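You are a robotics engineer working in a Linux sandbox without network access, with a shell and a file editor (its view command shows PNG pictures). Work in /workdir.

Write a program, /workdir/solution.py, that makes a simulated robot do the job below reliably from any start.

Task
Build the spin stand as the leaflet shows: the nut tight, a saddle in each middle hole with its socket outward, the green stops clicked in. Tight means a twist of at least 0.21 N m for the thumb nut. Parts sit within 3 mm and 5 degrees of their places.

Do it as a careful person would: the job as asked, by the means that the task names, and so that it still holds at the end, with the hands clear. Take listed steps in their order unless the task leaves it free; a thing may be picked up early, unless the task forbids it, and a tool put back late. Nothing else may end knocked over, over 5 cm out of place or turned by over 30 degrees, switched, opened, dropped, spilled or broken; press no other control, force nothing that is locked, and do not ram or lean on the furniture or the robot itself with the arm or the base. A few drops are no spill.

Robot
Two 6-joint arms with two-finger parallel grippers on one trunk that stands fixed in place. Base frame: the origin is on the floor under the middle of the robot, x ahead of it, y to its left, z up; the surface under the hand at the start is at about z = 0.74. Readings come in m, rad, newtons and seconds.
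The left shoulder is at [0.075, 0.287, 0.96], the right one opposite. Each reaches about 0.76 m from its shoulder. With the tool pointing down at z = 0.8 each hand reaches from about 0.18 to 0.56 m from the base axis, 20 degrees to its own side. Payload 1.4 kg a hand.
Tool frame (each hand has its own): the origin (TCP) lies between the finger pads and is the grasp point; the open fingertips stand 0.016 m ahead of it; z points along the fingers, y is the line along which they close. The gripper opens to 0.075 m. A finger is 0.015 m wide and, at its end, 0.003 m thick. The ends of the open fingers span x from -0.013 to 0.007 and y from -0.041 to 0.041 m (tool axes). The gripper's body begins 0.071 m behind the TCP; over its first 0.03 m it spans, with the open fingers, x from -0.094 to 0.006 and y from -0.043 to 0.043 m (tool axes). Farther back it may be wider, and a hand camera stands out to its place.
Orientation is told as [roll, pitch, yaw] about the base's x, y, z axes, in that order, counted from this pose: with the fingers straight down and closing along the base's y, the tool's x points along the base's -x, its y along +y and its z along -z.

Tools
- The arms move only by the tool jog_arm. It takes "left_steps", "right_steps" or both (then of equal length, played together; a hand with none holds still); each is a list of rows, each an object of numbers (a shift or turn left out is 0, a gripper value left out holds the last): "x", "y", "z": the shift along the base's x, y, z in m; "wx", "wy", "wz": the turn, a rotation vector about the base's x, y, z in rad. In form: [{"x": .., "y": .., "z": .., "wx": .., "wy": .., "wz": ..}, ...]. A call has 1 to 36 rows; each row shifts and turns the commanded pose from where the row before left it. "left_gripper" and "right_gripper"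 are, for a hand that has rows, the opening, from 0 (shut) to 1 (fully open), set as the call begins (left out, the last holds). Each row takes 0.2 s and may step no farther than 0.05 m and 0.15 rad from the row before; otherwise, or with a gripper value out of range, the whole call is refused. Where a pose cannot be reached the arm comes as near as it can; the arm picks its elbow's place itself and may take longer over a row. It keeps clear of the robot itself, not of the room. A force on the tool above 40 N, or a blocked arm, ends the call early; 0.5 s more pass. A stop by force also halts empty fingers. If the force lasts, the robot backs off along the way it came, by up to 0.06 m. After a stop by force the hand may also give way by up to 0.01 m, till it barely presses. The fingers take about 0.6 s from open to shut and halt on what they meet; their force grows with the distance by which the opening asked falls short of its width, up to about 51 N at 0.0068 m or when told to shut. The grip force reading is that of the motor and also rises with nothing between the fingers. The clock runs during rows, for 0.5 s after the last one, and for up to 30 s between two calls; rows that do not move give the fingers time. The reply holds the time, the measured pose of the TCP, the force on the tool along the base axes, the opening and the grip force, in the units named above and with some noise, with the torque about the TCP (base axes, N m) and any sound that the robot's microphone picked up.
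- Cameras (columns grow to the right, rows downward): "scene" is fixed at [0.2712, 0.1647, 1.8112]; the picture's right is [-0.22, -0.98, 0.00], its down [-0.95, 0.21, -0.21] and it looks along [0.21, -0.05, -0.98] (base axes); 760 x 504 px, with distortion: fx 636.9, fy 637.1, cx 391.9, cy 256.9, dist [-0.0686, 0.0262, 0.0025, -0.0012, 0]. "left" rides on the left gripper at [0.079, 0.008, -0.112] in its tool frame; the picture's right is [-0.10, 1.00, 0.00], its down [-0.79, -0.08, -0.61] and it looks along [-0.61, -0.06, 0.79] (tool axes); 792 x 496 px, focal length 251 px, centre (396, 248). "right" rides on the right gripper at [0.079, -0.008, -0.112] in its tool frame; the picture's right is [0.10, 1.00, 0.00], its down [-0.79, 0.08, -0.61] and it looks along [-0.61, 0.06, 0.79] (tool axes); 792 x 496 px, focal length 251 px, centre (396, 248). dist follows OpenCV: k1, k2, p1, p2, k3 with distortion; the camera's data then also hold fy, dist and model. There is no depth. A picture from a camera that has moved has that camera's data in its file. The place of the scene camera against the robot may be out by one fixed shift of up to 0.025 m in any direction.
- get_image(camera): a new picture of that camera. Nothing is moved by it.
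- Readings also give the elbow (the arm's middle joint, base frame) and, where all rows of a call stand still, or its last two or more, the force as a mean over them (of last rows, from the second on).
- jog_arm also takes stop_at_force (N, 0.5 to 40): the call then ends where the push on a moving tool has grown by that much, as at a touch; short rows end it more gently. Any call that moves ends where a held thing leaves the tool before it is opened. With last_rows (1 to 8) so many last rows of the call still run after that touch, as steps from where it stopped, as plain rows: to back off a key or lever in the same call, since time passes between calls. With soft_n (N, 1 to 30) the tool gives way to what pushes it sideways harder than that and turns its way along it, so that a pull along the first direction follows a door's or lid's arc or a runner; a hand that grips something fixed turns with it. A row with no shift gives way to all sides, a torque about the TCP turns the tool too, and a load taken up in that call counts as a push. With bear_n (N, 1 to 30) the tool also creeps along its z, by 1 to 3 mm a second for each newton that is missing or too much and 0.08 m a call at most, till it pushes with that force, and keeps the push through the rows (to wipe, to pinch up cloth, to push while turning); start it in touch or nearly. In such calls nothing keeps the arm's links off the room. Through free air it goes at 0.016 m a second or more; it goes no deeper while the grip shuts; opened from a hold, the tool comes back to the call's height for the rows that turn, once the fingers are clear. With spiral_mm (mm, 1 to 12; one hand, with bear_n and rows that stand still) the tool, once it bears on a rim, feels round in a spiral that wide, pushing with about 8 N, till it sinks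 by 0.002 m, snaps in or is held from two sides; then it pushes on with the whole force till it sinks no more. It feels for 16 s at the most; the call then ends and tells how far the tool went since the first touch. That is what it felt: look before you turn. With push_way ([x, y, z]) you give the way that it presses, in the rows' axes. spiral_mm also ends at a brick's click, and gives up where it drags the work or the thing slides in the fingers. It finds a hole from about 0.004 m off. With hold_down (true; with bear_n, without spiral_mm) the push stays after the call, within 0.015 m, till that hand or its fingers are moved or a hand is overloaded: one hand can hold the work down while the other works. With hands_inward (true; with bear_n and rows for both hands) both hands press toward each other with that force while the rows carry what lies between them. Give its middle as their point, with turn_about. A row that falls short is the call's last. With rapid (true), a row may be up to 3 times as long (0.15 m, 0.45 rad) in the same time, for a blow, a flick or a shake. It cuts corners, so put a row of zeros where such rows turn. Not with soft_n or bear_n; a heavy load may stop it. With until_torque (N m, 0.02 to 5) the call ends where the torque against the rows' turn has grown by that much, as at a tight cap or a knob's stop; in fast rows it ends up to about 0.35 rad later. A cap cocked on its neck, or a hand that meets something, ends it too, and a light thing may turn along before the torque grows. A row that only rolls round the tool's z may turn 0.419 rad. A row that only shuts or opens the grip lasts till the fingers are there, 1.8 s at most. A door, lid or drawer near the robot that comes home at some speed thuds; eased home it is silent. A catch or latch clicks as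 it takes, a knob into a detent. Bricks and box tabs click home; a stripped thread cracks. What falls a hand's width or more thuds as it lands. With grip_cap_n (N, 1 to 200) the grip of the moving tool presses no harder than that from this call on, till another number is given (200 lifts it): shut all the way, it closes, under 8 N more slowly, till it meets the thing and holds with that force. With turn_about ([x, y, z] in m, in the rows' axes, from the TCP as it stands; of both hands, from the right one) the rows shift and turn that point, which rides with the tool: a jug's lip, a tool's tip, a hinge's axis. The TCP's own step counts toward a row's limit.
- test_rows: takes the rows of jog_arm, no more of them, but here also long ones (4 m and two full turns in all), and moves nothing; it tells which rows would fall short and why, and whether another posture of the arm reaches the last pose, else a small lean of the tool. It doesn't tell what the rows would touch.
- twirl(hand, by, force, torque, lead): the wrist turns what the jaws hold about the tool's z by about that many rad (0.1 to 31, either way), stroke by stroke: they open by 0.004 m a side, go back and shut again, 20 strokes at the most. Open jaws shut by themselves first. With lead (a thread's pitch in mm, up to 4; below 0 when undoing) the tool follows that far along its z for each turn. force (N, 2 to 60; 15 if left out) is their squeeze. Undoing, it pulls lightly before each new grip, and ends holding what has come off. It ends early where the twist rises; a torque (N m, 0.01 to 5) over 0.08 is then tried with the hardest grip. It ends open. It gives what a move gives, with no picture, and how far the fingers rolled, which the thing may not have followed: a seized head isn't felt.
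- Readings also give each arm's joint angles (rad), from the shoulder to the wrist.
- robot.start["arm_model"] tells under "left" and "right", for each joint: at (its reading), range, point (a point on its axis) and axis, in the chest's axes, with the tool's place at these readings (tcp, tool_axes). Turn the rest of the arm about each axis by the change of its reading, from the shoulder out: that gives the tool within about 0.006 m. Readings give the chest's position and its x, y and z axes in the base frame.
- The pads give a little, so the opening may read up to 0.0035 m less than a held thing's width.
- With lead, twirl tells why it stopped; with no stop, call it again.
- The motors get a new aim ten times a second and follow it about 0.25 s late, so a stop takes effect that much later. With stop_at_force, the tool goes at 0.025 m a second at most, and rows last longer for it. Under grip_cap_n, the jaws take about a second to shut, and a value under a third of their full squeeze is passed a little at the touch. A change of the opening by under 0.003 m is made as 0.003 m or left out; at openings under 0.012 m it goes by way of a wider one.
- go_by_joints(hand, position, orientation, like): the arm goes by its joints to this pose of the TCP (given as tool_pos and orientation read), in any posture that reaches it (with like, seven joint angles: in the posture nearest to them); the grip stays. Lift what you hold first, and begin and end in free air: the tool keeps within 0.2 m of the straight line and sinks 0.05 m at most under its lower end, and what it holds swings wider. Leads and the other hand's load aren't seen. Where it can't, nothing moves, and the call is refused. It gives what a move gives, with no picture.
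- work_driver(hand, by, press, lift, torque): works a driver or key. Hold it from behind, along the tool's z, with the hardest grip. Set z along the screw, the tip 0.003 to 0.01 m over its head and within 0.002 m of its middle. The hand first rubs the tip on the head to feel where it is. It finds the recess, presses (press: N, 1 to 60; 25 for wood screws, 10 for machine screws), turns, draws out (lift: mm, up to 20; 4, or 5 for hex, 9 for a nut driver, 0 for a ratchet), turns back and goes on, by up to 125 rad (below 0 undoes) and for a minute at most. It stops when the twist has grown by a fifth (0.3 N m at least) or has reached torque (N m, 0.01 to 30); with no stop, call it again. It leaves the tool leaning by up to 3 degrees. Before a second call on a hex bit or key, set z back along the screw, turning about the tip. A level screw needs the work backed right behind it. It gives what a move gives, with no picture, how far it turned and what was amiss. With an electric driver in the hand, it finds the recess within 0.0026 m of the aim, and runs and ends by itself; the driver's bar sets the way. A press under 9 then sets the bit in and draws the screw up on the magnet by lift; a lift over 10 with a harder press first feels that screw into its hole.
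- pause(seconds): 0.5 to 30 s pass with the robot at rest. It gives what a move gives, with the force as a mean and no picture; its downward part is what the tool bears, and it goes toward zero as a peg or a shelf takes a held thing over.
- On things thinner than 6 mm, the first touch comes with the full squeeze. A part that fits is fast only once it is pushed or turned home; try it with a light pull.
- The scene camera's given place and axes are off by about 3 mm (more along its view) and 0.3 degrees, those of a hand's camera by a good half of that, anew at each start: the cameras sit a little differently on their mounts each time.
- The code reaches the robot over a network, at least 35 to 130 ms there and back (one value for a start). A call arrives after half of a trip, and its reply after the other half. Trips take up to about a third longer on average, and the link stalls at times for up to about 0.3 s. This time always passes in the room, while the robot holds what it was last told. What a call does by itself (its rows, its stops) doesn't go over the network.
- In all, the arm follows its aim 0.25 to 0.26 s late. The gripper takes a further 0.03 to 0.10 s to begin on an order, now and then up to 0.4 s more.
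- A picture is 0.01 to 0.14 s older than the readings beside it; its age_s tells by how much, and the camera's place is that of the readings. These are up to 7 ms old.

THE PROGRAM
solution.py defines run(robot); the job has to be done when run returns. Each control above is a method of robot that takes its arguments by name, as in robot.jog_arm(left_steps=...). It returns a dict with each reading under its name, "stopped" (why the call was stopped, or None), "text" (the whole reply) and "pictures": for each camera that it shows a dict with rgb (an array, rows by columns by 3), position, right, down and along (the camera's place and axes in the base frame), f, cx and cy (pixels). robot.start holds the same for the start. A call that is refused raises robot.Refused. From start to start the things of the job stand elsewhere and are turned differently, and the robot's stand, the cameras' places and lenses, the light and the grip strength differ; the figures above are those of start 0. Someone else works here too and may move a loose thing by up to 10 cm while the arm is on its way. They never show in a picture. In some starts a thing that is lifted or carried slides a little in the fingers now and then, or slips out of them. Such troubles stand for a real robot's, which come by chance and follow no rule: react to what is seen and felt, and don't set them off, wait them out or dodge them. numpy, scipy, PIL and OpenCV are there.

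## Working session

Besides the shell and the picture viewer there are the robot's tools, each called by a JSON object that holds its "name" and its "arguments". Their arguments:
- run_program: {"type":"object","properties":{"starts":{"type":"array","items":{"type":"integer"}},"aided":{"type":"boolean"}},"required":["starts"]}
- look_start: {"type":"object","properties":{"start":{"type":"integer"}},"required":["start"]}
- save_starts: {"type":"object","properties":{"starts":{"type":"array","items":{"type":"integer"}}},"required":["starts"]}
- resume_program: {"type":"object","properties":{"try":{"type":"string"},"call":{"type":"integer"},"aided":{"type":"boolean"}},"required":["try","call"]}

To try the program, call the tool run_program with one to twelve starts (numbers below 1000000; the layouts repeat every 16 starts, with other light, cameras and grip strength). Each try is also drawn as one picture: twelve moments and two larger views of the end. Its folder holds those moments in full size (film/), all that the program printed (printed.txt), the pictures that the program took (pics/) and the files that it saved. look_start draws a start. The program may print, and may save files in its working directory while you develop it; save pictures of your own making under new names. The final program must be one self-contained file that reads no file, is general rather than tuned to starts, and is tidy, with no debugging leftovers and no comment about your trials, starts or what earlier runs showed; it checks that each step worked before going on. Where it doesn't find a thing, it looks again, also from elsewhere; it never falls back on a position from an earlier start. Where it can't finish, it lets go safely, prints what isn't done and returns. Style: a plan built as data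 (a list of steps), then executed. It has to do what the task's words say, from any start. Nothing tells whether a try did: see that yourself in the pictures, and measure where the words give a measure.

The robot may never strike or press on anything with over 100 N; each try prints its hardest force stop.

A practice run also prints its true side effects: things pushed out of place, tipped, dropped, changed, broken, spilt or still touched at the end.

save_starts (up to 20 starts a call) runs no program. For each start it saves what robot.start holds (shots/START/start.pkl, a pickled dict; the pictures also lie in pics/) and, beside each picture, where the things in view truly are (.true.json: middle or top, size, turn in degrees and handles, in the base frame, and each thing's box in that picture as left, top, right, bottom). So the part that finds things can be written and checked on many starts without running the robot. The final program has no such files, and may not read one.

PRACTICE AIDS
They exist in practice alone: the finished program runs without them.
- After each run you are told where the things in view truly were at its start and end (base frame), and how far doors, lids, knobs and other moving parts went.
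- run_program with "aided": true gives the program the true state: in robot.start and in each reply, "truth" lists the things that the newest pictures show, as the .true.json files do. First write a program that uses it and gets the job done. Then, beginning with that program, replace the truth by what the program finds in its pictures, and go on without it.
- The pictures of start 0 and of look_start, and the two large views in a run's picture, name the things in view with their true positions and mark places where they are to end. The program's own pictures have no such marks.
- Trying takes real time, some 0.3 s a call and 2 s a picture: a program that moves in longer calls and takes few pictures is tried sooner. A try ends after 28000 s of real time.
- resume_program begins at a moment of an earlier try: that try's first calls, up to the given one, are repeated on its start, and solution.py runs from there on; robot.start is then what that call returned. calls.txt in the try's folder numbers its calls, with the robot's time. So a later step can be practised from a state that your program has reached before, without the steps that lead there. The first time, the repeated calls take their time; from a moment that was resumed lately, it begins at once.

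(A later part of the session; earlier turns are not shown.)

```bash
cd /workdir; cat src/c_views.py src/d_mapping.py
```

```text
# ---------------------------------------------------------------- pictures

class View:
    """A picture with its camera. pose starts as the told one and is put right later."""

    def __init__(self, picture, side=None):
        self.rgb, self.side = picture["rgb"], side
        self.focal = np.array([picture["f"], picture.get("fy", picture["f"])])
        self.centre = np.array([picture["cx"], picture["cy"]]) - 0.5
        self.lens = picture.get("dist")
        axes = np.array([picture["right"], picture["down"], picture["along"]]).T
        self.told = self.pose = pose(picture["position"], Rotation.from_matrix(axes).as_matrix())
        self.size = np.array(self.rgb.shape[1::-1])
        self.hidden = np.zeros(self.rgb.shape[:2], np.uint8)

    @property
    def place(self):
        return self.pose[:3, 3]

    def unmasked(self):
        view = copy.copy(self)
        view.hidden = np.zeros_like(self.hidden)
        return view

    def distort(self, slopes):
        if self.lens is None:
            return slopes
        k1, k2, p1, p2, k3 = self.lens
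        x, y = slopes[..., 0], slopes[..., 1]
        r = x * x + y * y
        grow = 1 + r * (k1 + r * (k2 + r * k3))
        return np.stack([x * grow + 2 * p1 * x * y + p2 * (r + 2 * x * x),
                         y * grow + p1 * (r + 2 * y * y) + 2 * p2 * x * y], -1)

    def pixels(self, points):
        local = (np.asarray(points) - self.place) @ self.pose[:3, :3]
        slopes = local[..., :2] / np.maximum(local[..., 2:], 1e-3)
        return self.distort(slopes) * self.focal + self.centre

    def slopes(self, pixels):
        slopes = seen = (np.asarray(pixels) - self.centre) / self.focal
        for _ in range(0 if self.lens is None else 5):
            slopes = slopes + seen - self.distort(slopes)
        return slopes

    def on_level(self, pixels, height=TABLE):
        return meet_level(self.pose, self.slopes(pixels), height)[0]

    def shows(self, pixels, border=2):
        """Whether pixels lie in the picture and aren't behind the camera's own gripper."""
        inside = ((pixels >= border) & (pixels < self.size - 1 - border)).all(-1)
        spot = np.clip(pixels + 0.5, 0, self.size - 1).astype(int)
        return inside & (self.hidden[spot[..., 1], spot[..., 0]] == 0)

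    def tones(self, blur):
        """Logarithms of red over green, of blue over green, and of green."""
        logs = cv2.log(cv2.GaussianBlur(self.rgb.astype(np.float32), (0, 0), blur) + 6)
        return logs[..., 0] - logs[..., 1], logs[..., 2] - logs[..., 1], logs[..., 1].copy()


def meet_level(camera, slopes, height=TABLE):
    """Where a camera's rays meet a level plane, and at which depth."""
    axes = camera[..., None, :3, :] if camera.ndim > 2 else camera[:3]
    rays = axes[..., 0] * slopes[..., :1] + axes[..., 1] * slopes[..., 1:] + axes[..., 2]
    depth = (height - axes[..., 2, 3]) / np.minimum(rays[..., 2], -1e-3)
    return axes[..., 3] + rays * depth[..., None], depth


def projection(camera, points):
    """Slopes of points, their derivatives by the points, and their depths."""
    local = (points - camera[:3, 3]) @ camera[:3, :3]
    depth = np.maximum(local[:, 2], 1e-3)
    slopes = local[:, :2] / depth[:, None]
    by_point = (camera[:3, :2].T - slopes[..., None] * camera[:3, 2]) / depth[:, None, None]
    return slopes, by_point, local[:, 2]


def by_step(by_point, levers):
    """Derivatives by a step of the frame that carries the points at these levers."""
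    return np.concatenate([by_point, -by_point @ cross_matrix(levers)], -1)


def over_table(points):
    return (points[..., 0] > 0.19) & (points[..., 0] < 0.9) & (np.abs(points[..., 1]) < 0.72)


def masked_blur(values, weights, width):
    return cv2.GaussianBlur(values * weights, (0, 0), width) / (cv2.GaussianBlur(weights, (0, 0), width) + 1e-6)


def find_speckles(view):
    """The table's blue, violet and green speckles: pixels and their uncertainty.

    Also notes the table's tone in the view, against which colours are judged.
    """
    tones = view.tones(1.0 if view.side else 0.8)
    coarse = [tone[2::4, 2::4] for tone in tones]
    grid = np.stack(np.meshgrid(np.arange(2, view.size[0], 4), np.arange(2, view.size[1], 4)), -1)
    likely = over_table(view.on_level(grid)) & (coarse[0] > 0) & (coarse[1] < -0.1) & (coarse[2] > 3.6)
    if likely.sum() < 200:
        view.table_tone = np.array([0.15, -0.3, 4.9])
        return np.zeros((0, 2)), np.zeros(0)
    middle = np.array([np.median(tone[likely]) for tone in coarse])
    for _ in range(3):
        away = np.hypot(coarse[0] - middle[0], coarse[1] - middle[1])
        close = likely & (away <= max(0.1, away[likely].min()))
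        middle = np.array([coarse[0][close].mean(), coarse[1][close].mean(), np.median(coarse[2][close])])
    view.table_tone = middle
    bare = ((away < 0.13) & (coarse[2] > middle[2] - 1)).astype(np.float32)
    bare *= np.hypot(*(tone - masked_blur(tone, bare, 4) for tone in coarse[:2])) < 0.06

    def enlarge(values):
        return cv2.resize(values, tuple(view.size), interpolation=cv2.INTER_LINEAR)

    red, blue, light = (tone - enlarge(masked_blur(small, bare, width))
                        for tone, small, width in zip(tones, coarse, (3, 3, 2)))
    noise = 1.48 * np.median(np.abs(blue[2::4, 2::4][bare > 0]))
    least = max(0.05, 4 * noise)
    foreign = (blue < -0.13) | (light < -0.75) | (light > 0.3) | (enlarge(cv2.GaussianBlur(bare, (0, 0), 3)) < 0.35)
    foreign = cv2.dilate(foreign.astype(np.uint8) | view.hidden, np.ones((5, 5), np.uint8))
    tint = np.maximum(np.maximum(blue + 0.3 * red, 0.7 * blue - 0.8 * red), 0)
    tint -= cv2.blur(cv2.morphologyEx(tint, cv2.MORPH_OPEN, np.ones((15, 15), np.uint8)), (7, 7))
    tops = cv2.dilate(tint, np.ones((9, 9), np.uint8))
    count, labels, boxes, _ = cv2.connectedComponentsWithStats(
        ((tint > 0.45 * tops) & (tops > least)).astype(np.uint8), connectivity=4)
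    rows, columns = np.nonzero(labels)
    label, value = labels[rows, columns], tint[rows, columns]
    peak, top = np.zeros((2, count), np.float32)
    np.maximum.at(peak, label, value)
    np.maximum.at(top, label, tops[rows, columns])
    weight = np.maximum(value - 0.45 * peak[label], 0)

    def mean(values):
        return np.bincount(label, weight * values, count) / (np.bincount(label, weight, count) + 1e-9)

    pixels = np.stack([mean(columns), mean(rows)], -1)
    radius = np.sqrt(np.maximum(mean(columns ** 2.0 + rows ** 2.0) - (pixels ** 2).sum(-1), 0))
    good = ((np.bincount(label, foreign[rows, columns], count) == 0) & (peak > 1.3 * least)
            & (peak >= 0.999 * top) & (boxes[:, 4] >= 4) & (boxes[:, 4] < 1200)
            & (boxes[:, :2] > 1).all(-1) & (boxes[:, :2] + boxes[:, 2:4] < view.size - 1).all(-1)
            & over_table(view.on_level(pixels)))
    return pixels[good], 0.35 + 0.1 * radius[good]


# ---------------------------------------------------------------- where the hands truly are

class ArmErrors:
    """What lies between an arm's readings and its true pose, learnt from its pictures.

    The errors are a shift (3) and a tilt (2) of the shoulder and an offset of each joint (6).
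    """
    FIRST = np.array([0.012, 0.012, 0.003, 0.008, 0.025, 0.02, 0.02, 0.02, 0.05, 0.05, 0.05])
    DRIFT = np.array([0, 0, 0, 0, 0, 0.001, 0.001, 0.0015, 0.003, 0.003, 0.003])

    def __init__(self, side, told_eye):
        self.side, self.told_eye, self.eye = side, told_eye, told_eye
        self.values, self.doubt = np.zeros(11), np.diag(self.FIRST ** 2)
        self.play, self.last_joints = spread(1.5 * MM, 0.006), None

    def stand(self):
        tilt = turn(np.r_[self.values[3:5], 0])
        return pose(SHOULDER[self.side] + self.values[:3] - tilt @ SHOULDER[self.side], tilt)

    def tool(self, joints):
        return self.stand() @ forward(self.side, joints + self.values[5:])

    def joints(self, tool):
        return solve_joints(self.side, inverse(self.stand()) @ tool) - self.values[5:]

    def joints_of(self, view):
        return solve_joints(self.side, view.told @ inverse(self.told_eye))

    def camera(self, joints):
        """The camera's pose and its derivatives by the errors."""
        camera = self.tool(joints) @ self.eye
        by_stand = np.eye(6)
        by_stand[:3, 3:] = -cross_matrix(camera[:3, 3] - SHOULDER[self.side])
        by_joints = jacobian(self.side, joints + self.values[5:], carry(inverse(self.stand()), camera[:3, 3]))
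        return camera, np.hstack([by_stand[:, :5], by_joints])

    def expect(self, joints):
        """The camera's likely pose and its covariance after a move to these readings."""
        way = 0 if self.last_joints is None else length(joints - self.last_joints)
        self.doubt = self.doubt + np.diag(self.DRIFT ** 2) * (min(way, 2) + 0.05)
        self.last_joints = joints
        camera, slope = self.camera(joints)
        return camera, slope @ self.doubt @ slope.T + self.play

    def learn(self, joints, found, firmness):
        """Takes in a camera pose that was found from expect() and evidence of that firmness."""
        start = self.values
        for _ in range(3):
            camera, slope = self.camera(joints)
            expected = slope @ self.doubt @ slope.T + self.play
            gain = self.doubt @ slope.T @ np.linalg.inv(expected)
            self.values = start + gain @ (step_between(camera, found) + slope @ (self.values - start))
        doubt = self.doubt - gain @ (expected - np.linalg.inv(np.linalg.inv(expected) + firmness)) @ gain.T
        self.doubt = (doubt + doubt.T) / 2


class SpeckleMap:
    """The table's speckles in the base frame, on which the pictures are placed."""

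    def __init__(self, scene):
        self.spots = scene.on_level(self.prepare(scene))
        self.blur = 1.5 * MM

    @staticmethod
    def prepare(view):
        pixels, noise = find_speckles(view)
        view.marks, view.noise = view.slopes(pixels), noise / view.focal[0]
        return pixels

    def match(self, view, camera):
        """For each speckle of the view the nearest one of the map, with errors and derivatives."""
        slopes, by_point, depth = projection(camera, self.spots)
        slopes[depth < 0.03] = 1e3
        nearest = cKDTree(slopes).query(view.marks)[1]
        by_camera = -by_step(by_point[nearest], self.spots[nearest] - camera[:3, 3])
        return nearest, view.marks - slopes[nearest], by_camera, by_point[nearest], depth[nearest]

    def settle(self, view, expected, doubt, step, widths):
        """Draws a camera pose onto the map. Gives a score, the pose, its firmness and the hits."""
        prior = np.linalg.inv(doubt)
        for width in widths:
            _, error, slope, _, depth = self.match(view, nudged(expected, step))
            noise = width * np.hypot(view.noise, self.blur / np.maximum(depth, 0.03))
            miss = length(error) / noise
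            weight = 1 / (noise * (1 + (miss / 2.5) ** 2)) ** 2
            firmness = np.einsum("n,nia,nib->ab", weight, slope, slope)
            pull = np.einsum("n,nia,ni->a", weight, slope, error) - prior @ step
            step = step + np.linalg.solve(firmness + prior, pull)
        score = np.exp(-0.25 * miss ** 2).sum() - 0.1 * step @ prior @ step
        return score, nudged(expected, step), firmness, int((miss < 2.5).sum())

    def search(self, view, expected, doubt):
        """Tries many camera poses round the expected one and settles the likeliest."""
        steps = np.random.default_rng(0).multivariate_normal(np.zeros(6), doubt, 3000)
        ground, depth = meet_level(nudged(expected, steps), view.marks[:70])
        away = cKDTree(self.spots).query(ground, distance_upper_bound=0.03)[0]
        scores = np.exp(-0.5 * (away / (0.02 * depth)) ** 2).sum(-1)
        return max((self.settle(view, expected, doubt, step, (3, 2.5, 2, 1.5, 1, 1, 1))
                    for step in steps[np.argsort(-scores)[:20]]), key=lambda result: result[0])

    def place(self, view, errors):
        """Finds a hand picture's true pose and lets the arm's errors learn from it."""
        view.joints = errors.joints_of(view)
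        view.pose, doubt = errors.expect(view.joints)
        self.prepare(view)
        view.hits, view.doubt = 0, doubt
        if len(view.marks) < 4:
            return
        wanted = max(5, 0.4 * len(view.marks))
        result = self.settle(view, view.pose, doubt, np.zeros(6), (6, 4, 2.5, 1.5, 1, 1))
        if result[3] < wanted or np.trace(doubt[3:, 3:]) > 0.02 ** 2:
            result = max(result, self.search(view, view.pose, 1.5 * doubt), key=lambda found: found[0])
        if result[3] >= max(5, 0.15 * len(view.marks)):
            _, view.pose, firmness, view.hits = result
            view.doubt = np.linalg.inv(np.linalg.inv(doubt) + firmness)
            errors.learn(view.joints, view.pose, firmness)

    def adjust(self, views, errors):
        """One step of a joint least-squares fit of the views, the arms' errors and the map."""
        first = {side: 6 * len(views) + 11 * index for index, side in enumerate(errors)}
        size = 6 * len(views) + 11 * len(errors)
        normal = np.diag(np.r_[np.zeros(size), np.full(2 * len(self.spots), 1e3)])
        pull, seen = np.zeros(len(normal)), np.zeros(len(self.spots))

        def add(columns, slope, error):
            np.add.at(normal, (columns[:, :, None], columns[:, None]), np.swapaxes(slope, 1, 2) @ slope)
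            np.add.at(pull, columns, np.einsum("nia,ni->na", slope, error))

        for index, view in enumerate(views):
            own = 6 * index + np.arange(6)
            spot, error, by_camera, by_point, depth = self.match(view, view.pose)
            miss = length(error) / np.hypot(view.noise, self.blur / np.maximum(depth, 0.03))
            weight = (miss < 3) / view.noise / np.sqrt(1 + (miss / 1.5) ** 2)
            view.known = miss < 3
            np.add.at(seen, spot[view.known], 1)
            add(np.c_[np.tile(own, (len(spot), 1)), size + 2 * spot, size + 2 * spot + 1],
                np.concatenate([by_camera, by_point[..., :2]], -1) * weight[:, None, None], error * weight[:, None])
            if view.side:
                camera, slope = errors[view.side].camera(view.joints)
                scale = 1 / np.repeat([0.8 * MM, 0.003], 3)
                add(np.r_[own, first[view.side] + np.arange(11)][None], (np.c_[np.eye(6), -slope] * scale[:, None])[None],
                    (step_between(view.pose, camera) * scale)[None])
            else:
                scale = 1 / np.repeat([15 * MM, 0.006], 3)
                add(own[None], np.diag(scale)[None], (step_between(view.pose, view.told) * scale)[None])
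        for side, arm in errors.items():
            add(first[side] + np.arange(11)[None], np.diag(1 / arm.FIRST)[None], (-arm.values / arm.FIRST)[None])
        change = np.linalg.solve(normal, pull)
        for index, view in enumerate(views):
            view.pose = nudged(view.pose, change[6 * index:6 * index + 6])
        for side, arm in errors.items():
            arm.values = arm.values + change[first[side]:first[side] + 11]
        self.spots[:, :2] += change[size:].reshape(-1, 2)
        return seen

    def add_spots(self, views):
        """Adds the speckles that the hand pictures show and the map lacks."""
        found = [meet_level(view.pose, view.marks[~view.known]) for view in views if view.side]
        points = np.vstack([points[depth < 0.45] for points, depth in found])
        tree, used, new = cKDTree(points), np.zeros(len(points), bool), []
        for point in points:
            group = [index for index in tree.query_ball_point(point, 2.5 * MM) if not used[index]]
            if len(group) > 1:
                used[group] = True
                new.append(points[group].mean(0))
        self.spots = np.vstack([self.spots] + new)

    def refine(self, views, errors):
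        """Makes the rough map of the scene camera a fine one, from placed hand pictures."""
        for blur in (1.5, 1.0, 0.5, 0.3):
            self.blur = blur * MM
            self.adjust(views, errors)
            seen = self.adjust(views, errors)
            self.spots = self.spots[seen >= (1 if blur > 0.5 else 2)]
            if blur > 0.3:
                self.add_spots(views)
        self.blur = 0.25 * MM
        for arm in errors.values():
            arm.play = spread(0.4 * MM, 0.0015)
```

```bash
cd /workdir; cat src/e_shapes.py src/g_fitting.py src/g_search.py
```

```text
# ---------------------------------------------------------------- shapes

# Ranges of (red over green, blue over green, green), as logarithms against the table's tone.
COLOURS = {
    "yellow": [(-0.05, 0.6), (-3.0, -0.7), (-1.8, 1.0)],
    "green": [(-3.0, -0.4), (-1.0, 0.6), (-2.2, 0.7)],
    "red": [(0.25, 3.5), (-0.45, 0.8), (-3.5, 0.3)],
    "blue": [(-3.0, -0.35), (0.33, 1.6), (-2.5, 0.3)],
    "black": [(-0.3, 0.1), (0.0, 0.6), (-3.5, -0.65)],
    "steel": [(-0.25, 0.0), (0.11, 0.5), (-1.0, 1.0)],
    "white": [(-0.25, -0.02), (0.12, 0.5), (-0.1, 1.2)],
    "brass": [(0.05, 0.6), (-1.6, -0.45), (-1.6, 0.7)],
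    "wood": [(0.1, 0.5), (-0.9, -0.2), (-1.3, 0.4)],
}


class Solid:
    """A convex piece of one colour: its planes, and its edges with the normals on their two sides."""

    def __init__(self, corners, colour=None):
        self.corners, self.colour = np.asarray(corners, float), colour
        hull = ConvexHull(self.corners)
        self.planes = np.unique(hull.equations.round(7), axis=0)
        normals, edges = hull.equations[:, :3], []
        for facet, (indices, neighbours) in enumerate(zip(hull.simplices, hull.neighbors)):
            for corner, other in enumerate(neighbours):
                if other > facet and normals[facet] @ normals[other] < 0.99999:
                    edges.append([*self.corners[np.delete(indices, corner)], normals[facet], normals[other]])
        self.edges = np.array(edges)
        self.middle = (self.corners.min(0) + self.corners.max(0)) / 2
        self.radius = length(self.corners - self.middle).max()

    def distance(self, points):
        """A lower bound on the distance of points; below zero inside."""
        return (points @ self.planes[:, :3].T + self.planes[:, 3]).max(-1)

    def blocks(self, eye, points):
        """Whether the piece stands between an eye and points."""
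        at_eye = self.planes[:, :3] @ eye + self.planes[:, 3]
        rise = at_eye - (points @ self.planes[:, :3].T + self.planes[:, 3])
        crossing = at_eye / np.where(np.abs(rise) < 1e-12, 1e-12, rise)
        enter = np.where(rise > -1e-12, crossing, 0).max(-1)
        return np.maximum(enter, 0) < np.where(rise < -1e-12, crossing, 1).min(-1, initial=1)


def circle(radius, height, sides=32, middle=(0, 0)):
    angles = np.arange(sides) * 2 * np.pi / sides
    return np.c_[radius * np.cos(angles) + middle[0], radius * np.sin(angles) + middle[1],
                 np.full(sides, height)] * MM


def lathe(colour, *profile, sides=32):
    """A round piece through (radius, height) pairs in mm."""
    return Solid(np.vstack([circle(radius, height, sides) for radius, height in profile]), colour)


def box(colour, xs, ys, zs):
    return Solid(np.array(list(itertools.product(xs, ys, zs))) * MM, colour)


def hole(colour, radius, height, middle=(0, 0), facing=Z):
    """The rim of a hole in a level face, as edges."""
    rim = circle(radius, height, 24, middle)
    after = np.roll(rim, -1, 0)
    return colour, np.stack([rim, after, np.tile(facing, (24, 1)), unit(rim.mean(0) - (rim + after) / 2)], 1)


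def in_pieces(edges):
    """The edges cut into pieces of 6 mm at most."""
    counts = np.ceil(length(edges[:, 1] - edges[:, 0]) / (6 * MM)).astype(int)
    pieces = np.repeat(edges, counts, 0)
    span = (pieces[:, 1] - pieces[:, 0]) / np.repeat(counts, counts)[:, None]
    pieces[:, 0] += span * np.concatenate([np.arange(count) for count in counts])[:, None]
    pieces[:, 1] = pieces[:, 0] + span
    return pieces


class Shape:
    """Solids and holes. A part's origin is the middle of its underside, with z up."""

    def __init__(self, solids, holes=()):
        self.solids = solids
        groups = [(solid.colour, self.free_edges(solid)) for solid in solids if solid.colour] + list(holes)
        self.edges = np.vstack([edges for _, edges in groups] or [np.zeros((0, 4, 3))])
        self.ranges = np.array([COLOURS[colour] for colour, edges in groups for _ in edges])
        self.corners = np.vstack([solid.corners for solid in solids])
        self.middle = (self.corners.min(0) + self.corners.max(0)) / 2
        self.radius = length(self.corners - self.middle).max()

    def free_edges(self, solid):
        """The edges of a solid, without those where it joins another."""
        edges = in_pieces(solid.edges)
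        first, second = edges[:, 2], edges[:, 3]
        cosine = (first * second).sum(-1, keepdims=True)
        free = np.ones(len(edges), bool)
        for face, side in ((first, second), (second, first)):
            probes = edges[:, :2].mean(1) + 0.1 * MM * face - 0.4 * MM * unit(side - cosine * face)
            for other in self.solids:
                free &= (other is solid) | (other.distance(probes) > 0)
        return edges[free]

    def inside(self, colour):
        """Points well inside the solids of a colour."""
        return np.vstack([0.35 * solid.middle + 0.65 * solid.corners for solid in self.solids if solid.colour == colour])

    def distance(self, frame, points):
        """A lower bound on the distance of points, exact enough within 5 cm."""
        local = carry(inverse(frame), points)
        result = np.maximum(self.corners.min(0) - local, local - self.corners.max(0)).max(-1)
        near = result < 0.05
        if near.any():
            result[near] = np.min([solid.distance(local[near]) for solid in self.solids], 0)
        return result

    def blocks(self, frame, eye, points):
        eye, points = carry(inverse(frame), eye), carry(inverse(frame), points)
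        rays, result = unit(points - eye), np.zeros(len(points), bool)
        for solid in self.solids:
            way = solid.middle - eye
            near = ~result & (way @ way - (rays @ way) ** 2 < solid.radius ** 2)
            if near.any():
                result[near] = solid.blocks(eye, points[near])
        return result


# ---------------------------------------------------------------- fitting a shape to pictures

def likeness(rgb, table_tone, ranges, ease=0.05):
    """From 0 to 1: how well colours lie in their ranges."""
    red, green, blue = np.moveaxis(np.log(rgb + 6), -1, 0)
    limits, total = (ranges + table_tone[:, None]).astype(np.float32), 0
    for index, (tone, width) in enumerate(((red - green, ease), (blue - green, ease), (green, 0.25))):
        total = total + ((tone - np.clip(tone, limits[..., index, 0], limits[..., index, 1])) / width) ** 2
    return np.exp(-0.5 * total)


def hidden_by(shapes, eye, points):
    """Which points one of the (shape, frame) pairs hides from an eye."""
    rays, result = unit(points - eye), np.zeros(len(points), bool)
    for shape, frame in shapes:
        way = carry(frame, shape.middle) - eye
        if (way @ way - (rays @ way) ** 2 < shape.radius ** 2).any():
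            result |= shape.blocks(frame, eye, points)
    return result


class Outline:
    """Points on a shape's visible edges in one view, and how edge-like the picture is across them."""
    STEP = 0.5

    def __init__(self, view, shape, frame, others, spacing):
        eye = carry(inverse(frame), view.place)
        start, end, first, second = shape.edges.transpose(1, 0, 2)
        fronts = [((eye - start) * normal).sum(-1) > 0 for normal in (first, second)]
        rim = fronts[0] != fronts[1]
        usable = rim | (fronts[0] & ((first * second).sum(-1) < 0.85))
        spans = np.minimum(length(view.pixels(carry(frame, end)) - view.pixels(carry(frame, start))), 900) * usable
        ends = np.cumsum(spans)
        marks = np.arange(0.5 * spacing, ends[-1], max(spacing, ends[-1] / 500))
        edge = np.searchsorted(ends, marks)
        part = (ends[edge] - marks) / spans[edge]
        along, outward = (end - start)[edge], unit(first + second)[edge]
        local = start[edge] + part[:, None] * along
        across = unit(np.cross(local - eye, along))
        across *= np.sign((across * outward).sum(-1) + 1e-9)[:, None]
        points, lifted = carry(frame, local), carry(frame, local + 0.3 * MM * outward)
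        seen = view.shows(view.pixels(points)) & ((points - view.place) @ view.pose[:3, 2] > 0.03)
        seen[seen] = ~hidden_by([(shape, frame), *others], view.place, lifted[seen])
        self.view, self.edge, self.part, self.local = view, edge[seen], part[seen], local[seen]
        self.rim, self.ranges = rim[self.edge], shape.ranges[self.edge]
        self.pixels = view.pixels(points[seen])
        tangent = unit(view.pixels(carry(frame, self.local + 1e-4 * unit(along[seen]))) - self.pixels)
        self.normals = tangent[:, ::-1] * (1, -1)
        aside = view.pixels(carry(frame, self.local + 1e-4 * across[seen])) - self.pixels
        self.normals *= np.sign((self.normals * aside).sum(-1))[:, None]

    def __len__(self):
        return len(self.local)

    def offsets(self, frame):
        """How far the points move outward if the shape stands at frame, and the derivatives."""
        points = carry(frame, self.local)
        by_point = np.einsum("ni,nij->nj", self.normals * self.view.focal, projection(self.view.pose, points)[1])
        return (((self.view.pixels(points) - self.pixels) * self.normals).sum(-1),
                by_step(by_point[:, None], points - frame[:3, 3])[:, 0])

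    def scan(self, reach):
        """Samples the picture across the points, up to reach pixels either way."""
        self.half = int(reach / self.STEP)
        across = np.arange(-self.half - 5, self.half + 6)[:, None] * self.STEP * self.normals[:, None]
        sideways = (self.normals[:, ::-1] * (1, -1))[:, None]
        lines = [(self.pixels[:, None] + across + aside * sideways).astype(np.float32) for aside in (-1, 0, 1)]
        colours = sum(cv2.remap(self.view.rgb, line, None, cv2.INTER_LINEAR, borderMode=cv2.BORDER_REPLICATE)
                      .astype(np.float32) for line in lines) / 3
        colours = (colours[:, :-2] + 2 * colours[:, 1:-1] + colours[:, 2:]) / 4
        self.jump = length(colours[:, 5:-3] - colours[:, 3:-5])
        level = length(colours[:, 4:-4]) + 60
        like = likeness(colours, self.view.table_tone, self.ranges[:, None], 0.07)
        inner, outer = like[:, :-8], like[:, 8:]
        strength = 1 - np.exp(-(self.jump / level / 0.06) ** 2)
        peaks = (self.jump >= np.roll(self.jump, 1, 1)) & (self.jump > np.roll(self.jump, -1, 1))
        peaks[:, [0, -1]] = False
        self.answer = (peaks * strength * (0.1 + 0.9 * inner) * self.view.shows(lines[1][:, 5:-5])
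                       * np.where(self.rim[:, None], 1 - 0.6 * outer, 0.6 * outer)).astype(np.float32)

    def score(self, offsets, width):
        """The summed answers for columns of offsets, with the answers widened."""
        kernel = np.exp(-0.5 * (np.arange(-12, 13) / 4.0) ** 2)
        wide = self.answer.copy()
        for shift in range(1, int(3 * width / self.STEP) + 1):
            fade = np.interp(shift * self.STEP / width, np.arange(13) / 4.0, kernel[12:])
            wide[:, shift:] = np.maximum(wide[:, shift:], fade * self.answer[:, :-shift])
            wide[:, :-shift] = np.maximum(wide[:, :-shift], fade * self.answer[:, shift:])
        index = np.rint(offsets / self.STEP).astype(int) + self.half
        inside = (index >= 0) & (index <= 2 * self.half)
        return (np.take_along_axis(wide, np.clip(index, 0, 2 * self.half), 1) * inside).sum(0)

    def nearest(self, offsets, width):
        """For each point the likeliest edge near its offset: where it lies and how sure it is."""
        grid = np.arange(-self.half, self.half + 1) * self.STEP
        rated = self.answer / (1 + ((grid - offsets[:, None]) / width) ** 2) ** 2
        rows, best = np.arange(len(self)), np.clip(rated.argmax(1), 1, 2 * self.half - 1)
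        before, top, after = (self.jump[rows, best + shift] for shift in (-1, 0, 1))
        fine = np.clip(0.5 * (after - before) / np.maximum(2 * top - before - after, 1e-6), -0.5, 0.5)
        return grid[best] + fine * self.STEP, rated[rows, best]


@dataclass
class Fit:
    frame: np.ndarray
    quality: float = 0.0
    points: int = 0


def fit_shape(views, shape, frame, doubt, others=()):
    """The pose near frame at which a shape's edges fit the views best; doubt is frame's covariance.

    A seventh unknown lets all outlines swell a little, as blur and contrast make them do.
    """
    values, vectors = np.linalg.eigh(doubt)
    root = np.c_[vectors * np.sqrt(np.maximum(values, 0)), np.zeros(6)]
    state, result = np.zeros(7), Fit(frame)
    draws = np.random.default_rng(0).standard_normal((7, 1200))
    draws[:, 0] = draws[6] = 0
    for scope in (1.0, 0.35, 0.0):
        now = nudged(frame, root @ state)
        outlines = [line for line in (Outline(view, shape, now, others, 2.5) for view in views) if len(line) > 3]
        if not outlines:
            return Fit(frame)
        scores = -1.5 * ((state[:, None] + scope * draws) ** 2).sum(0)
        for line in outlines:
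            slope = line.offsets(now)[1] @ root * scope
            swing = np.percentile(length(slope), 80)
            line.scan(np.clip(3 + 2.5 * swing, 4, 40))
            line.width = np.clip(0.25 * swing, 0.8, 3.0)
            scores += line.score(slope @ draws, line.width) if scope else 0
        state = state + scope * draws[:, scores.argmax()]
        for widen in (2.0, 1.5, 1.0, 1.0):
            normal, pull, support = np.eye(7), -state, 0.0
            for line in outlines:
                offsets, slope = line.offsets(nudged(frame, root @ state))
                slope = slope @ root
                slope[:, 6] = 0.25 * line.rim
                offsets = offsets + slope[:, 6] * state[6]
                found, weight = line.nearest(offsets, widen * line.width * 1.3)
                normal = normal + slope.T @ (slope * weight[:, None]) / line.width ** 2
                pull = pull + slope.T @ (weight * (found - offsets)) / line.width ** 2
                support += np.minimum(weight / np.where(line.rim, 0.6, 0.4), 1).sum()
            state = state + np.linalg.solve(normal, pull)
        count = sum(map(len, outlines))
        result = Fit(nudged(frame, root @ state), support / count, count)
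    return result


# ---------------------------------------------------------------- finding things on the table

CELL = 2 * MM
CORNER = np.array([0.19, -0.64])
CELLS = (360, 640)


def colour_map(views, colour, height):
    """Seen from above, how much the plane at this height has a colour, over all the views."""
    grid = np.stack(np.meshgrid(*(np.arange(1.5, count, 4) for count in CELLS), indexing="ij"), -1) * CELL + CORNER
    points = np.concatenate([grid, np.full(grid.shape[:2] + (1,), height)], -1)
    total, weights = np.zeros((2,) + CELLS, np.float32)
    for view in views:
        rays = points - view.place
        sharpness = (-rays[..., 2] * view.focal[0] / length(rays) ** 2 / 1000) ** 2 * (rays @ view.pose[:3, 2] > 0.04)
        pixels = cv2.resize(view.pixels(points).astype(np.float32), CELLS[::-1])
        weight = cv2.resize(sharpness.astype(np.float32), CELLS[::-1]) * cv2.remap(
            (view.hidden == 0).astype(np.uint8), pixels, None, cv2.INTER_NEAREST)
        seen = weight > 0.01
        rgb = cv2.remap(view.rgb, pixels, None, cv2.INTER_LINEAR)[seen].astype(np.float32)
        total[seen] += weight[seen] * likeness(rgb, view.table_tone, np.array(COLOURS[colour]))
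        weights += weight
    return total / (weights + 0.03)


def stencil(outlines):
    """Weights that add up what lies within convex outlines and take off what lies round them."""
    half = int(max(np.abs(outline).max() for outline in outlines) / CELL) + 6
    inside = np.zeros((2 * half + 1, 2 * half + 1), np.uint8)
    for outline in outlines:
        corners = np.rint((outline[:, ::-1] / CELL + half) * 16).astype(np.int32)
        cv2.fillConvexPoly(inside, cv2.convexHull(corners), 1, shift=4)
    near, far = (cv2.dilate(inside, cv2.getStructuringElement(cv2.MORPH_ELLIPSE, (size, size))) for size in (3, 11))
    return (inside / inside.sum() - (far - near) / (far - near).sum()).astype(np.float32)


def likely_frames(views, kind, lying):
    """Poses at which patches of the kind's colour and footprint lie, with their scores."""
    pieces = [carry(lying, solid.corners) for solid in kind.shape.solids if solid.colour == kind.colour]
    height = np.max([piece[:, 2].max() - min(0.3 * np.ptp(piece[:, 2]), 8 * MM) for piece in pieces])
    if kind is LEAFLET:
        pieces, height = [np.minimum(pieces[0], (0.03, 1, 0))], 0
    colours = colour_map(views, kind.colour, TABLE + height)
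    best, yaws = np.zeros((2,) + CELLS, np.float32)
    for yaw in kind.yaws:
        weights = stencil([carry(flat_pose((0, 0, 0), yaw), piece)[:, :2] for piece in pieces])
        score = cv2.filter2D(colours, -1, weights, borderType=cv2.BORDER_REPLICATE)
        yaws[score > best], best = yaw, np.maximum(best, score)
    peaks = np.argwhere((best >= cv2.dilate(best, np.ones((13, 13), np.uint8))) & (best > 0.08))
    return [(best[tuple(peak)], flat_pose(np.r_[peak * CELL + CORNER, TABLE], yaws[tuple(peak)]) @ lying)
            for peak in peaks]


def best_views(views, shape, frame, count=3):
    """The views that show most of a shape, and largest."""
    points = carry(frame, shape.edges[::max(1, len(shape.edges) // 40), 0])

    def worth(view):
        ahead = (points - view.place) @ view.pose[:3, 2] > 0.03
        return (view.shows(view.pixels(points)) * ahead * view.focal[0] / length(points - view.place)).mean()

    return sorted(views, key=worth, reverse=True)[:count]


def lying_doubt(kind, frame, shift, spin):
    """The covariance of a thing that may have slid and turned on the table about its middle."""
    height, tilt = kind.slack
    return spread((shift, shift, height), (tilt, tilt, 0 if kind.round else spin), frame[:3, :3] @ kind.shape.middle)


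def fit_lying(views, kind, frame, others, shift, spin):
    """The best fit of a thing that lies near frame, or near the twin of that pose."""
    starts = [frame] + ([frame @ kind.twin] if kind.twin is not None else [])
    return max((fit_shape(views, kind.shape, start, lying_doubt(kind, start, shift, spin), others) for start in starts),
               key=lambda fit: fit.quality)


def overlap(kind, frame, others):
    """Whether a thing at frame would lie inside one of the others, or just under it."""
    points = carry(frame, kind.shape.inside(kind.colour)) + np.multiply.outer((0, 6 * MM, 12 * MM), Z)[:, None]
    return any((shape.distance(where, points) < 0).any(0).mean() > 0.3 for shape, where in others)


def find_jig(views, base):
    """The jig, which stands round the base, turned to where the wood is."""
    frames = flat_pose(base[:3, 3], np.array(steps_of(2, 360)))
    cells = (carry(frames, JIG.shape.inside("wood"))[..., :2] - CORNER) / CELL
    wood = cv2.remap(colour_map(views, "wood", TABLE + 8 * MM), cells[..., ::-1].astype(np.float32), None, cv2.INTER_LINEAR)
    frame = frames[wood.sum(-1).argmax()]
    return fit_shape(best_views(views, JIG.shape, frame, 4), JIG.shape, frame, spread((MM, MM, 0.2 * MM), (0, 0, 0.03)))


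def search(views, kind, count, others):
    """Up to count things of a kind that aren't among the others, which are (shape, frame) pairs."""
    fits = []
    guesses = sorted((guess for lying in kind.poses for guess in likely_frames(views, kind, lying)),
                     key=lambda guess: -guess[0])
    guesses = [guess for guess in guesses if not overlap(kind, guess[1], others)]
    for score, frame in guesses[:(count + 2) * len(kind.poses)]:
        if score < 0.3 * guesses[0][0]:
            break
        chosen = best_views(views, kind.shape, frame)
        spin = 0.2 if len(kind.yaws) == 1 else kind.yaws[1] - kind.yaws[0]
        fit = fit_lying(chosen, kind, frame, others, 25 * MM if kind is LEAFLET else 3 * MM, spin)
        fit = fit_lying(chosen, kind, fit.frame, others, 1.5 * MM, spin / 2)
        fits.append((fit.quality * score ** 0.3, fit))
    found = []
    for _, fit in sorted(fits, key=lambda pair: -pair[0]):
        taken = others + [(kind.shape, old.frame) for old in found]
        if fit.quality > 0.25 and len(found) < count and not overlap(kind, fit.frame, taken):
            found.append(fit)
    return found
```

```bash
cd /workdir; ls runs/012_start8 | head -30; awk '/=== step 7/,0' runs/012_start8/trace.txt | cut -c1-200; cat dev/rec.py dev/ov.py
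```

```text
calls.txt
film
film.png
log.pkl
pics
printed.txt
solution.py
state_0.pkl
state_1.pkl
state_2.pkl
state_3.pkl
state_4.pkl
state_5.pkl
state_6.pkl
state_7.pkl
trace.txt
 222 === step 7 the clamp disc
 222 mount clamp disc
 222  plan clamp disc@[ 561 -186   18] arr(36, 4, 4) 0.017
 222   -> [right clamp disc@[ 561 -186   18] [ 560.1 -189.1   31.3] y-100 l-16 r0 open52 turn0 c0.6]
 222  take [right clamp disc@[ 561 -186   18] [ 560.1 -189.1   31.3] y-100 l-16 r0 open52 turn0 c0.6]
 222   go right [ 560.1 -189.1  111.3] y-100 l-16 r0 0.052
 223      go.follow r rows8 trail[-1.3 -3.2 -1.5] F[ 3.0 -0.2  1.0] Tz0.03 open52.5
 223   align right . [1.0 0.0 9.5] 2
 224    look right hits 34/45 sd0.48 tool [ 558.7 -192.4  109.1] y-100 l-15 r-0 vs model [ 0.0 -0.2 -0.1]
 224      fit <genexpr> clamp disc q0.74 n85 d[-0.0  0.1  0.0]mm [ 0.0 -0.0 -0.0]deg
 225      align.sink_to r rows14 trail[0.5 5.1 3.0] F[-5.5  0.3  1.3] Tz0.03 open52.5
 226    look right hits 30/42 sd0.36 tool [ 559.8 -181.8   45.5] y-100 l-18 r0 vs model [0.2 0.5 0.1]
 226      fit <genexpr> clamp disc q0.69 n117 d[ 0.1 -0.1  0.0]mm [ 0.0  0.0 -0.0]deg
 227      align.sink_to r rows10 trail[ 0.7 -1.1  0.3] F[-6.6 -0.1  1.4] Tz0.01 open52.5
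 228    look right hits 29/38 sd0.35 tool [ 559.7 -189.4   39.5] y-100 l-16 r0 vs model [ 0.0  0.4 -0.0]
 228      fit <genexpr> clamp disc q0.72 n120 d[ 0.1  0.0 -0.0]mm [ 0.0  0.0 -0.0]deg
 228    -> [ 560.2 -189.5   39.3] y-100 l-16 r0
 229     glide_to.follow r rows4 trail[ 0.5 -0.3  1.2] F[-0.6  0.7  2.1] Tz0.04 open52.5
 230     take.set_opening r rows1 trail[ 0.9 -0.4  0.9] F[-6.2 -0.0  2.3] Tz0.03 open38.1
 231   look right hits 26/35 sd0.34 tool [ 560.4 -189.4   32.3] y-100 l-16 r0 vs model [0.1 0.1 0.1]
 232     glide_to.follow r rows4 trail[ 2.1 -1.0 -6.2] F[ 2.4  0.5 -2.0] Tz0.04 open38.1
 232  set_down right red hub@[465  10  44] [   0.0    0.0 -680.0] y80 l180 r0 0.017 0.003
 232   go right [465.8   6.5 149.9] y-79 l-16 r-0 0.0381
 233      go.follow r rows13 trail[-1.2 -0.5 -2.9] F[-1.5 -0.7 -2.6] Tz0.04 open38.1
 233   align right . [-0.2  0.0 14.6] 3
 234    look right hits 11/14 sd0.63 tool [463.7   5.6 146.4] y-79 l-16 r-0 vs model [-0.0 -0.0 -0.1]
 234      fit fit_held clamp disc q0.56 n115 d[-0.1  0.2  0.1]mm [-1.2 -0.0 -0.0]deg
 234      fit fit_held clamp disc q0.56 n115 d[-0.1  0.2  0.1]mm [-0.2  0.1 -0.0]deg
 234      fit refit_carrier red hub q0.64 n105 d[-0.2 -0.1  0.0]mm [ 0.0  0.0 -0.4]deg
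 234      fit refit_carrier red hub q0.64 n105 d[-0.2 -0.1  0.0]mm [0.0 0.0 0.0]deg
 235      align.sink_to r rows10 trail[1.7 0.2 3.3] F[-7.3 -3.0 -0.7] Tz0.06 open38.1
 236    look right hits 13/16 sd0.61 tool [465.8   7.1 146.8] y-79 l-17 r-0 vs model [-0.2  0.3  0.4]
 236      fit fit_held clamp disc q0.57 n115 d[-0.1  0.3  0.4]mm [-0.5  0.2  0.1]deg
 236      fit fit_held clamp disc q0.59 n115 d[-0.1  0.2  0.1]mm [-0.2  0.2  0.0]deg
 236      fit refit_carrier red hub q0.61 n93 d[ 0.2 -0.4  0.0]mm [0.0 0.0 0.2]deg
 236      fit refit_carrier red hub q0.62 n89 d[ 0.2 -0.3  0.0]mm [ 0.0  0.0 -0.1]deg
 237      align.sink_to r rows10 trail[-1.3 -0.3 -2.0] F[ 0.1  0.0 -0.5] Tz0.01 open38.1
 238    look right hits 12/16 sd0.59 tool [463.5   5.6 137.2] y-79 l-16 r-0 vs model [-0.2  0.1 -0.0]
 238      fit fit_held clamp disc q0.57 n116 d[-0.0  0.3  0.3]mm [-0.6  0.1  0.0]deg
 238      fit fit_held clamp disc q0.56 n115 d[-0.0  0.2  0.1]mm [-0.1  0.1  0.0]deg
 238      fit refit_carrier red hub q0.63 n102 d[-0.0 -0.2  0.0]mm [0.0 0.0 0.0]deg
 238      fit refit_carrier red hub q0.64 n103 d[ 0.0 -0.2  0.0]mm [0.0 0.0 0.1]deg
 239      align.sink_to r rows10 trail[-1.2  0.5  1.3] F[-3.5 -1.2  0.8] Tz0.02 open38.1
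 240    look right hits 12/16 sd0.59 tool [463.9   6.8 141.7] y-79 l-16 r0 vs model [-0.0  0.1  0.3]
 240      fit fit_held clamp disc q0.57 n115 d[-0.1  0.2  0.1]mm [-1.1 -0.0  0.0]deg
 240      fit fit_held clamp disc q0.55 n115 d[-0.0  0.2  0.1]mm [-0.2  0.1  0.0]deg
 240      fit refit_carrier red hub q0.64 n101 d[-0.1 -0.2  0.0]mm [ 0.0  0.0 -0.1]deg
 240      fit refit_carrier red hub q0.64 n101 d[-0.1 -0.2  0.0]mm [0.0 0.0 0.0]deg
 240    -> [465.8   5.9 139.5] y-79 l-16 r-0
 241     glide_to.follow r rows8 trail[-2.5  1.6  5.4] F[4.2 0.2 9.7] Tz-0.01 open38.1
 242   look right hits 12/17 sd0.60 tool [462.9   7.4 135.0] y-79 l-18 r-0 vs model [ 0.2 -0.3  0.6]
 242     fit fit_held clamp disc q0.58 n117 d[-0.1  0.4  0.8]mm [-0.0  0.3  0.0]deg
 242     fit fit_held clamp disc q0.60 n115 d[-0.0  0.3  0.1]mm [-0.2  0.1 -0.0]deg
 242     fit refit_carrier red hub q0.62 n77 d[ 0.0  1.0 -0.0]mm [-0.1  0.0  0.4]deg
 242     fit refit_carrier red hub q0.63 n77 d[ 0.0  1.0 -0.0]mm [-0.1  0.0  0.0]deg
 242   miss [462.0  11.7 121.1] y-79 l-18 r-0 [465.1  11.1 125.6] y-79 l-16 r0 [ 0.0  0.0 22.0]
 242    -> [-3.1  0.6 17.5]mm [ 1.9  0.7 -0.6]deg
 243     glide_to.follow r rows4 trail[-1.9  4.1 12.2] F[-5.5 -6.1 12.3] Tz-0.01 open38.1
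 244   look right hits 9/19 sd0.64 tool [463.2   9.9 134.0] y-79 l-19 r-0 vs model [ 0.2 -0.3  0.8]
 244     fit fit_held clamp disc q0.68 n109 d[-0.1  0.2  1.4]mm [-5.4 -0.9  0.2]deg
 244     fit fit_held clamp disc q0.61 n116 d[-0.0  0.1  0.6]mm [-0.6 -0.1  0.1]deg
 244     fit refit_carrier red hub q0.67 n75 d[ 0.1  1.6 -0.2]mm [-0.1 -0.0  0.0]deg
 244     fit refit_carrier red hub q0.68 n75 d[ 0.1  1.6 -0.2]mm [-0.1 -0.0 -0.0]deg
 244   miss [462.3  14.4 120.1] y-79 l-19 r-0 [465.1  11.9 124.9] y-79 l-17 r-0 [ 0.0  0.0 22.0]
 244    -> [-2.8  2.5 17.2]mm [ 2.3  0.7 -0.4]deg
 245     set_down.set_opening r rows1 trail[-0.1  0.5  1.8] F[-0.7 -1.9  4.8] Tz0.04 open47.0
 246     glide_to.follow r rows4 trail[ 1.3  0.5 -4.2] F[ 2.0  1.2 -3.0] Tz0.02 open47.0
 247   look right hits 6/13 sd0.69 tool [466.0   5.0 140.2] y-79 l-16 r0 vs model [-0.0 -0.7 -0.7]
 247     fit set_down clamp disc q0.32 n108 d[-0.1 -0.1  0.9]mm [ 0.3 -0.1 -0.0]deg
 247 === state 7 at call 247 cpu 34
"""Development only: logs every call and its reply (pictures are saved by the tool itself)."""
import os; os.environ['OMP_NUM_THREADS']='1'; os.environ['OPENBLAS_NUM_THREADS']='1'
import pickle,time,copy
def strip(r):
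    r=dict(r)
    if r.get('pictures'): r['pictures']={k:{a:b for a,b in c.items() if a!='rgb'} for k,c in r['pictures'].items()}
    return r
class Rec:
    def __init__(s,robot):
        s.r=robot; s.start=robot.start; s.Refused=robot.Refused; s.n=0; s.f=open('log.pkl','wb'); s.put('start',{},robot.start)
    def put(s,*a): pickle.dump((s.n,a[0],a[1],strip(a[2])),s.f); s.f.flush()
    def note(s,**kw): s.put('note',kw,{})
    def __getattr__(s,n):
        if n.startswith('_'): raise AttributeError(n)
        def f(**kw):
            s.n+=1; r=getattr(s.r,n)(**kw); s.put(n,kw,r); return r
        return f
    def __reduce__(s): return (type(None),())
def read_log(run):
    import glob
    out=[]; f=open(f'/workdir/runs/{run}/log.pkl','rb')
    while True:
        try: out.append(pickle.load(f))
        except (EOFError,pickle.UnpicklingError): break
    files=sorted(glob.glob(f'/workdir/runs/{run}/pics/*.png'),key=lambda p:int(os.path.basename(p).split('_')[0]))
    for cam in ('scene','left','right'):
        F=[p for p in files if p.endswith(cam+'.png')]; C=[e[3]['pictures'][cam] for e in out if cam in (e[3].get('pictures') or {})]
        for p,c in zip(F[len(F)-len(C):],C): c['file']=p
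    return out
def picture(run,entry,cam=None):
    import cv2
    n,name,kw,r=entry; cam=cam or kw['camera']; c=dict(r['pictures'][cam]); c['rgb']=cv2.imread(c['file'])[...,::-1].copy(); return c
"""ov.py run call[:nth] ... : overlays of the fits made in those pictures"""
from tools import *
from rec import *
import argparse
KINDS={k.name:k for k in (BASE,JIG,LEAFLET)+PARTS}
def views(run):
    L=read_log(run); V={}; F={}
    for e in L:
        if e[1]=='get_image': V[e[0]]=e
    N={e[2]['view']:e[2] for e in L if e[1]=='note' and 'view' in e[2]}
    for e in L:
        if e[1]=='note' and 'kind' in e[2]: F.setdefault(e[2]['call'],[]).append(e[2])
    return V,N,F
def getview(run,V,N,c):
    n=N[c]; v=View(picture(run,V[c]),n['side']); v.pose=n['pose']; v.tool=n['tool']; v.table_tone=n['tone']; v.gripper=gripper_shape(n['opening']); return v
if __name__=='__main__':
    a=argparse.ArgumentParser(); a.add_argument('run'); a.add_argument('calls',nargs='+'); a.add_argument('-c',type=int,default=3); a.add_argument('-s',type=int,default=380); a.add_argument('-p',type=int,default=14); a.add_argument('-n',action='store_true'); a=a.parse_args()
    V,N,F=views(a.run); ims=[]
    for c in a.calls:
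        c,*k=c.split(':'); c=int(c); v=getview(a.run,V,N,c)
        if k==['f']: im=cv2.resize(v.rgb[::-1,::-1,::-1],None,fx=a.s/792,fy=a.s/792,interpolation=cv2.INTER_AREA)
        elif k==['c']: im=cv2.resize((255*(v.rgb[::-1,::-1,::-1][90:330,276:516]/255.)**0.7).astype(np.uint8),(a.s,a.s),interpolation=cv2.INTER_CUBIC)
        else:
            f=F[c][int(k[0]) if k else -1]; S=KINDS[f['kind']].shape
            im=overlay(v,[(S,f['frame'])],size=a.s,pad=a.p,others=[(v.gripper,v.tool)] if not a.n else [(Shape([box(None,(-1,1),(-50,50),(-50,50))]),v.pose@pose((0,0,.01),turn(Y*np.pi/2)))],gam=0.7)
        im=np.ascontiguousarray(im); cv2.putText(im,str(c),(3,14),0,0.5,(0,255,255),1); ims.append(im)
    mont(ims,'/workdir/tmp/o.png',a.c)
```

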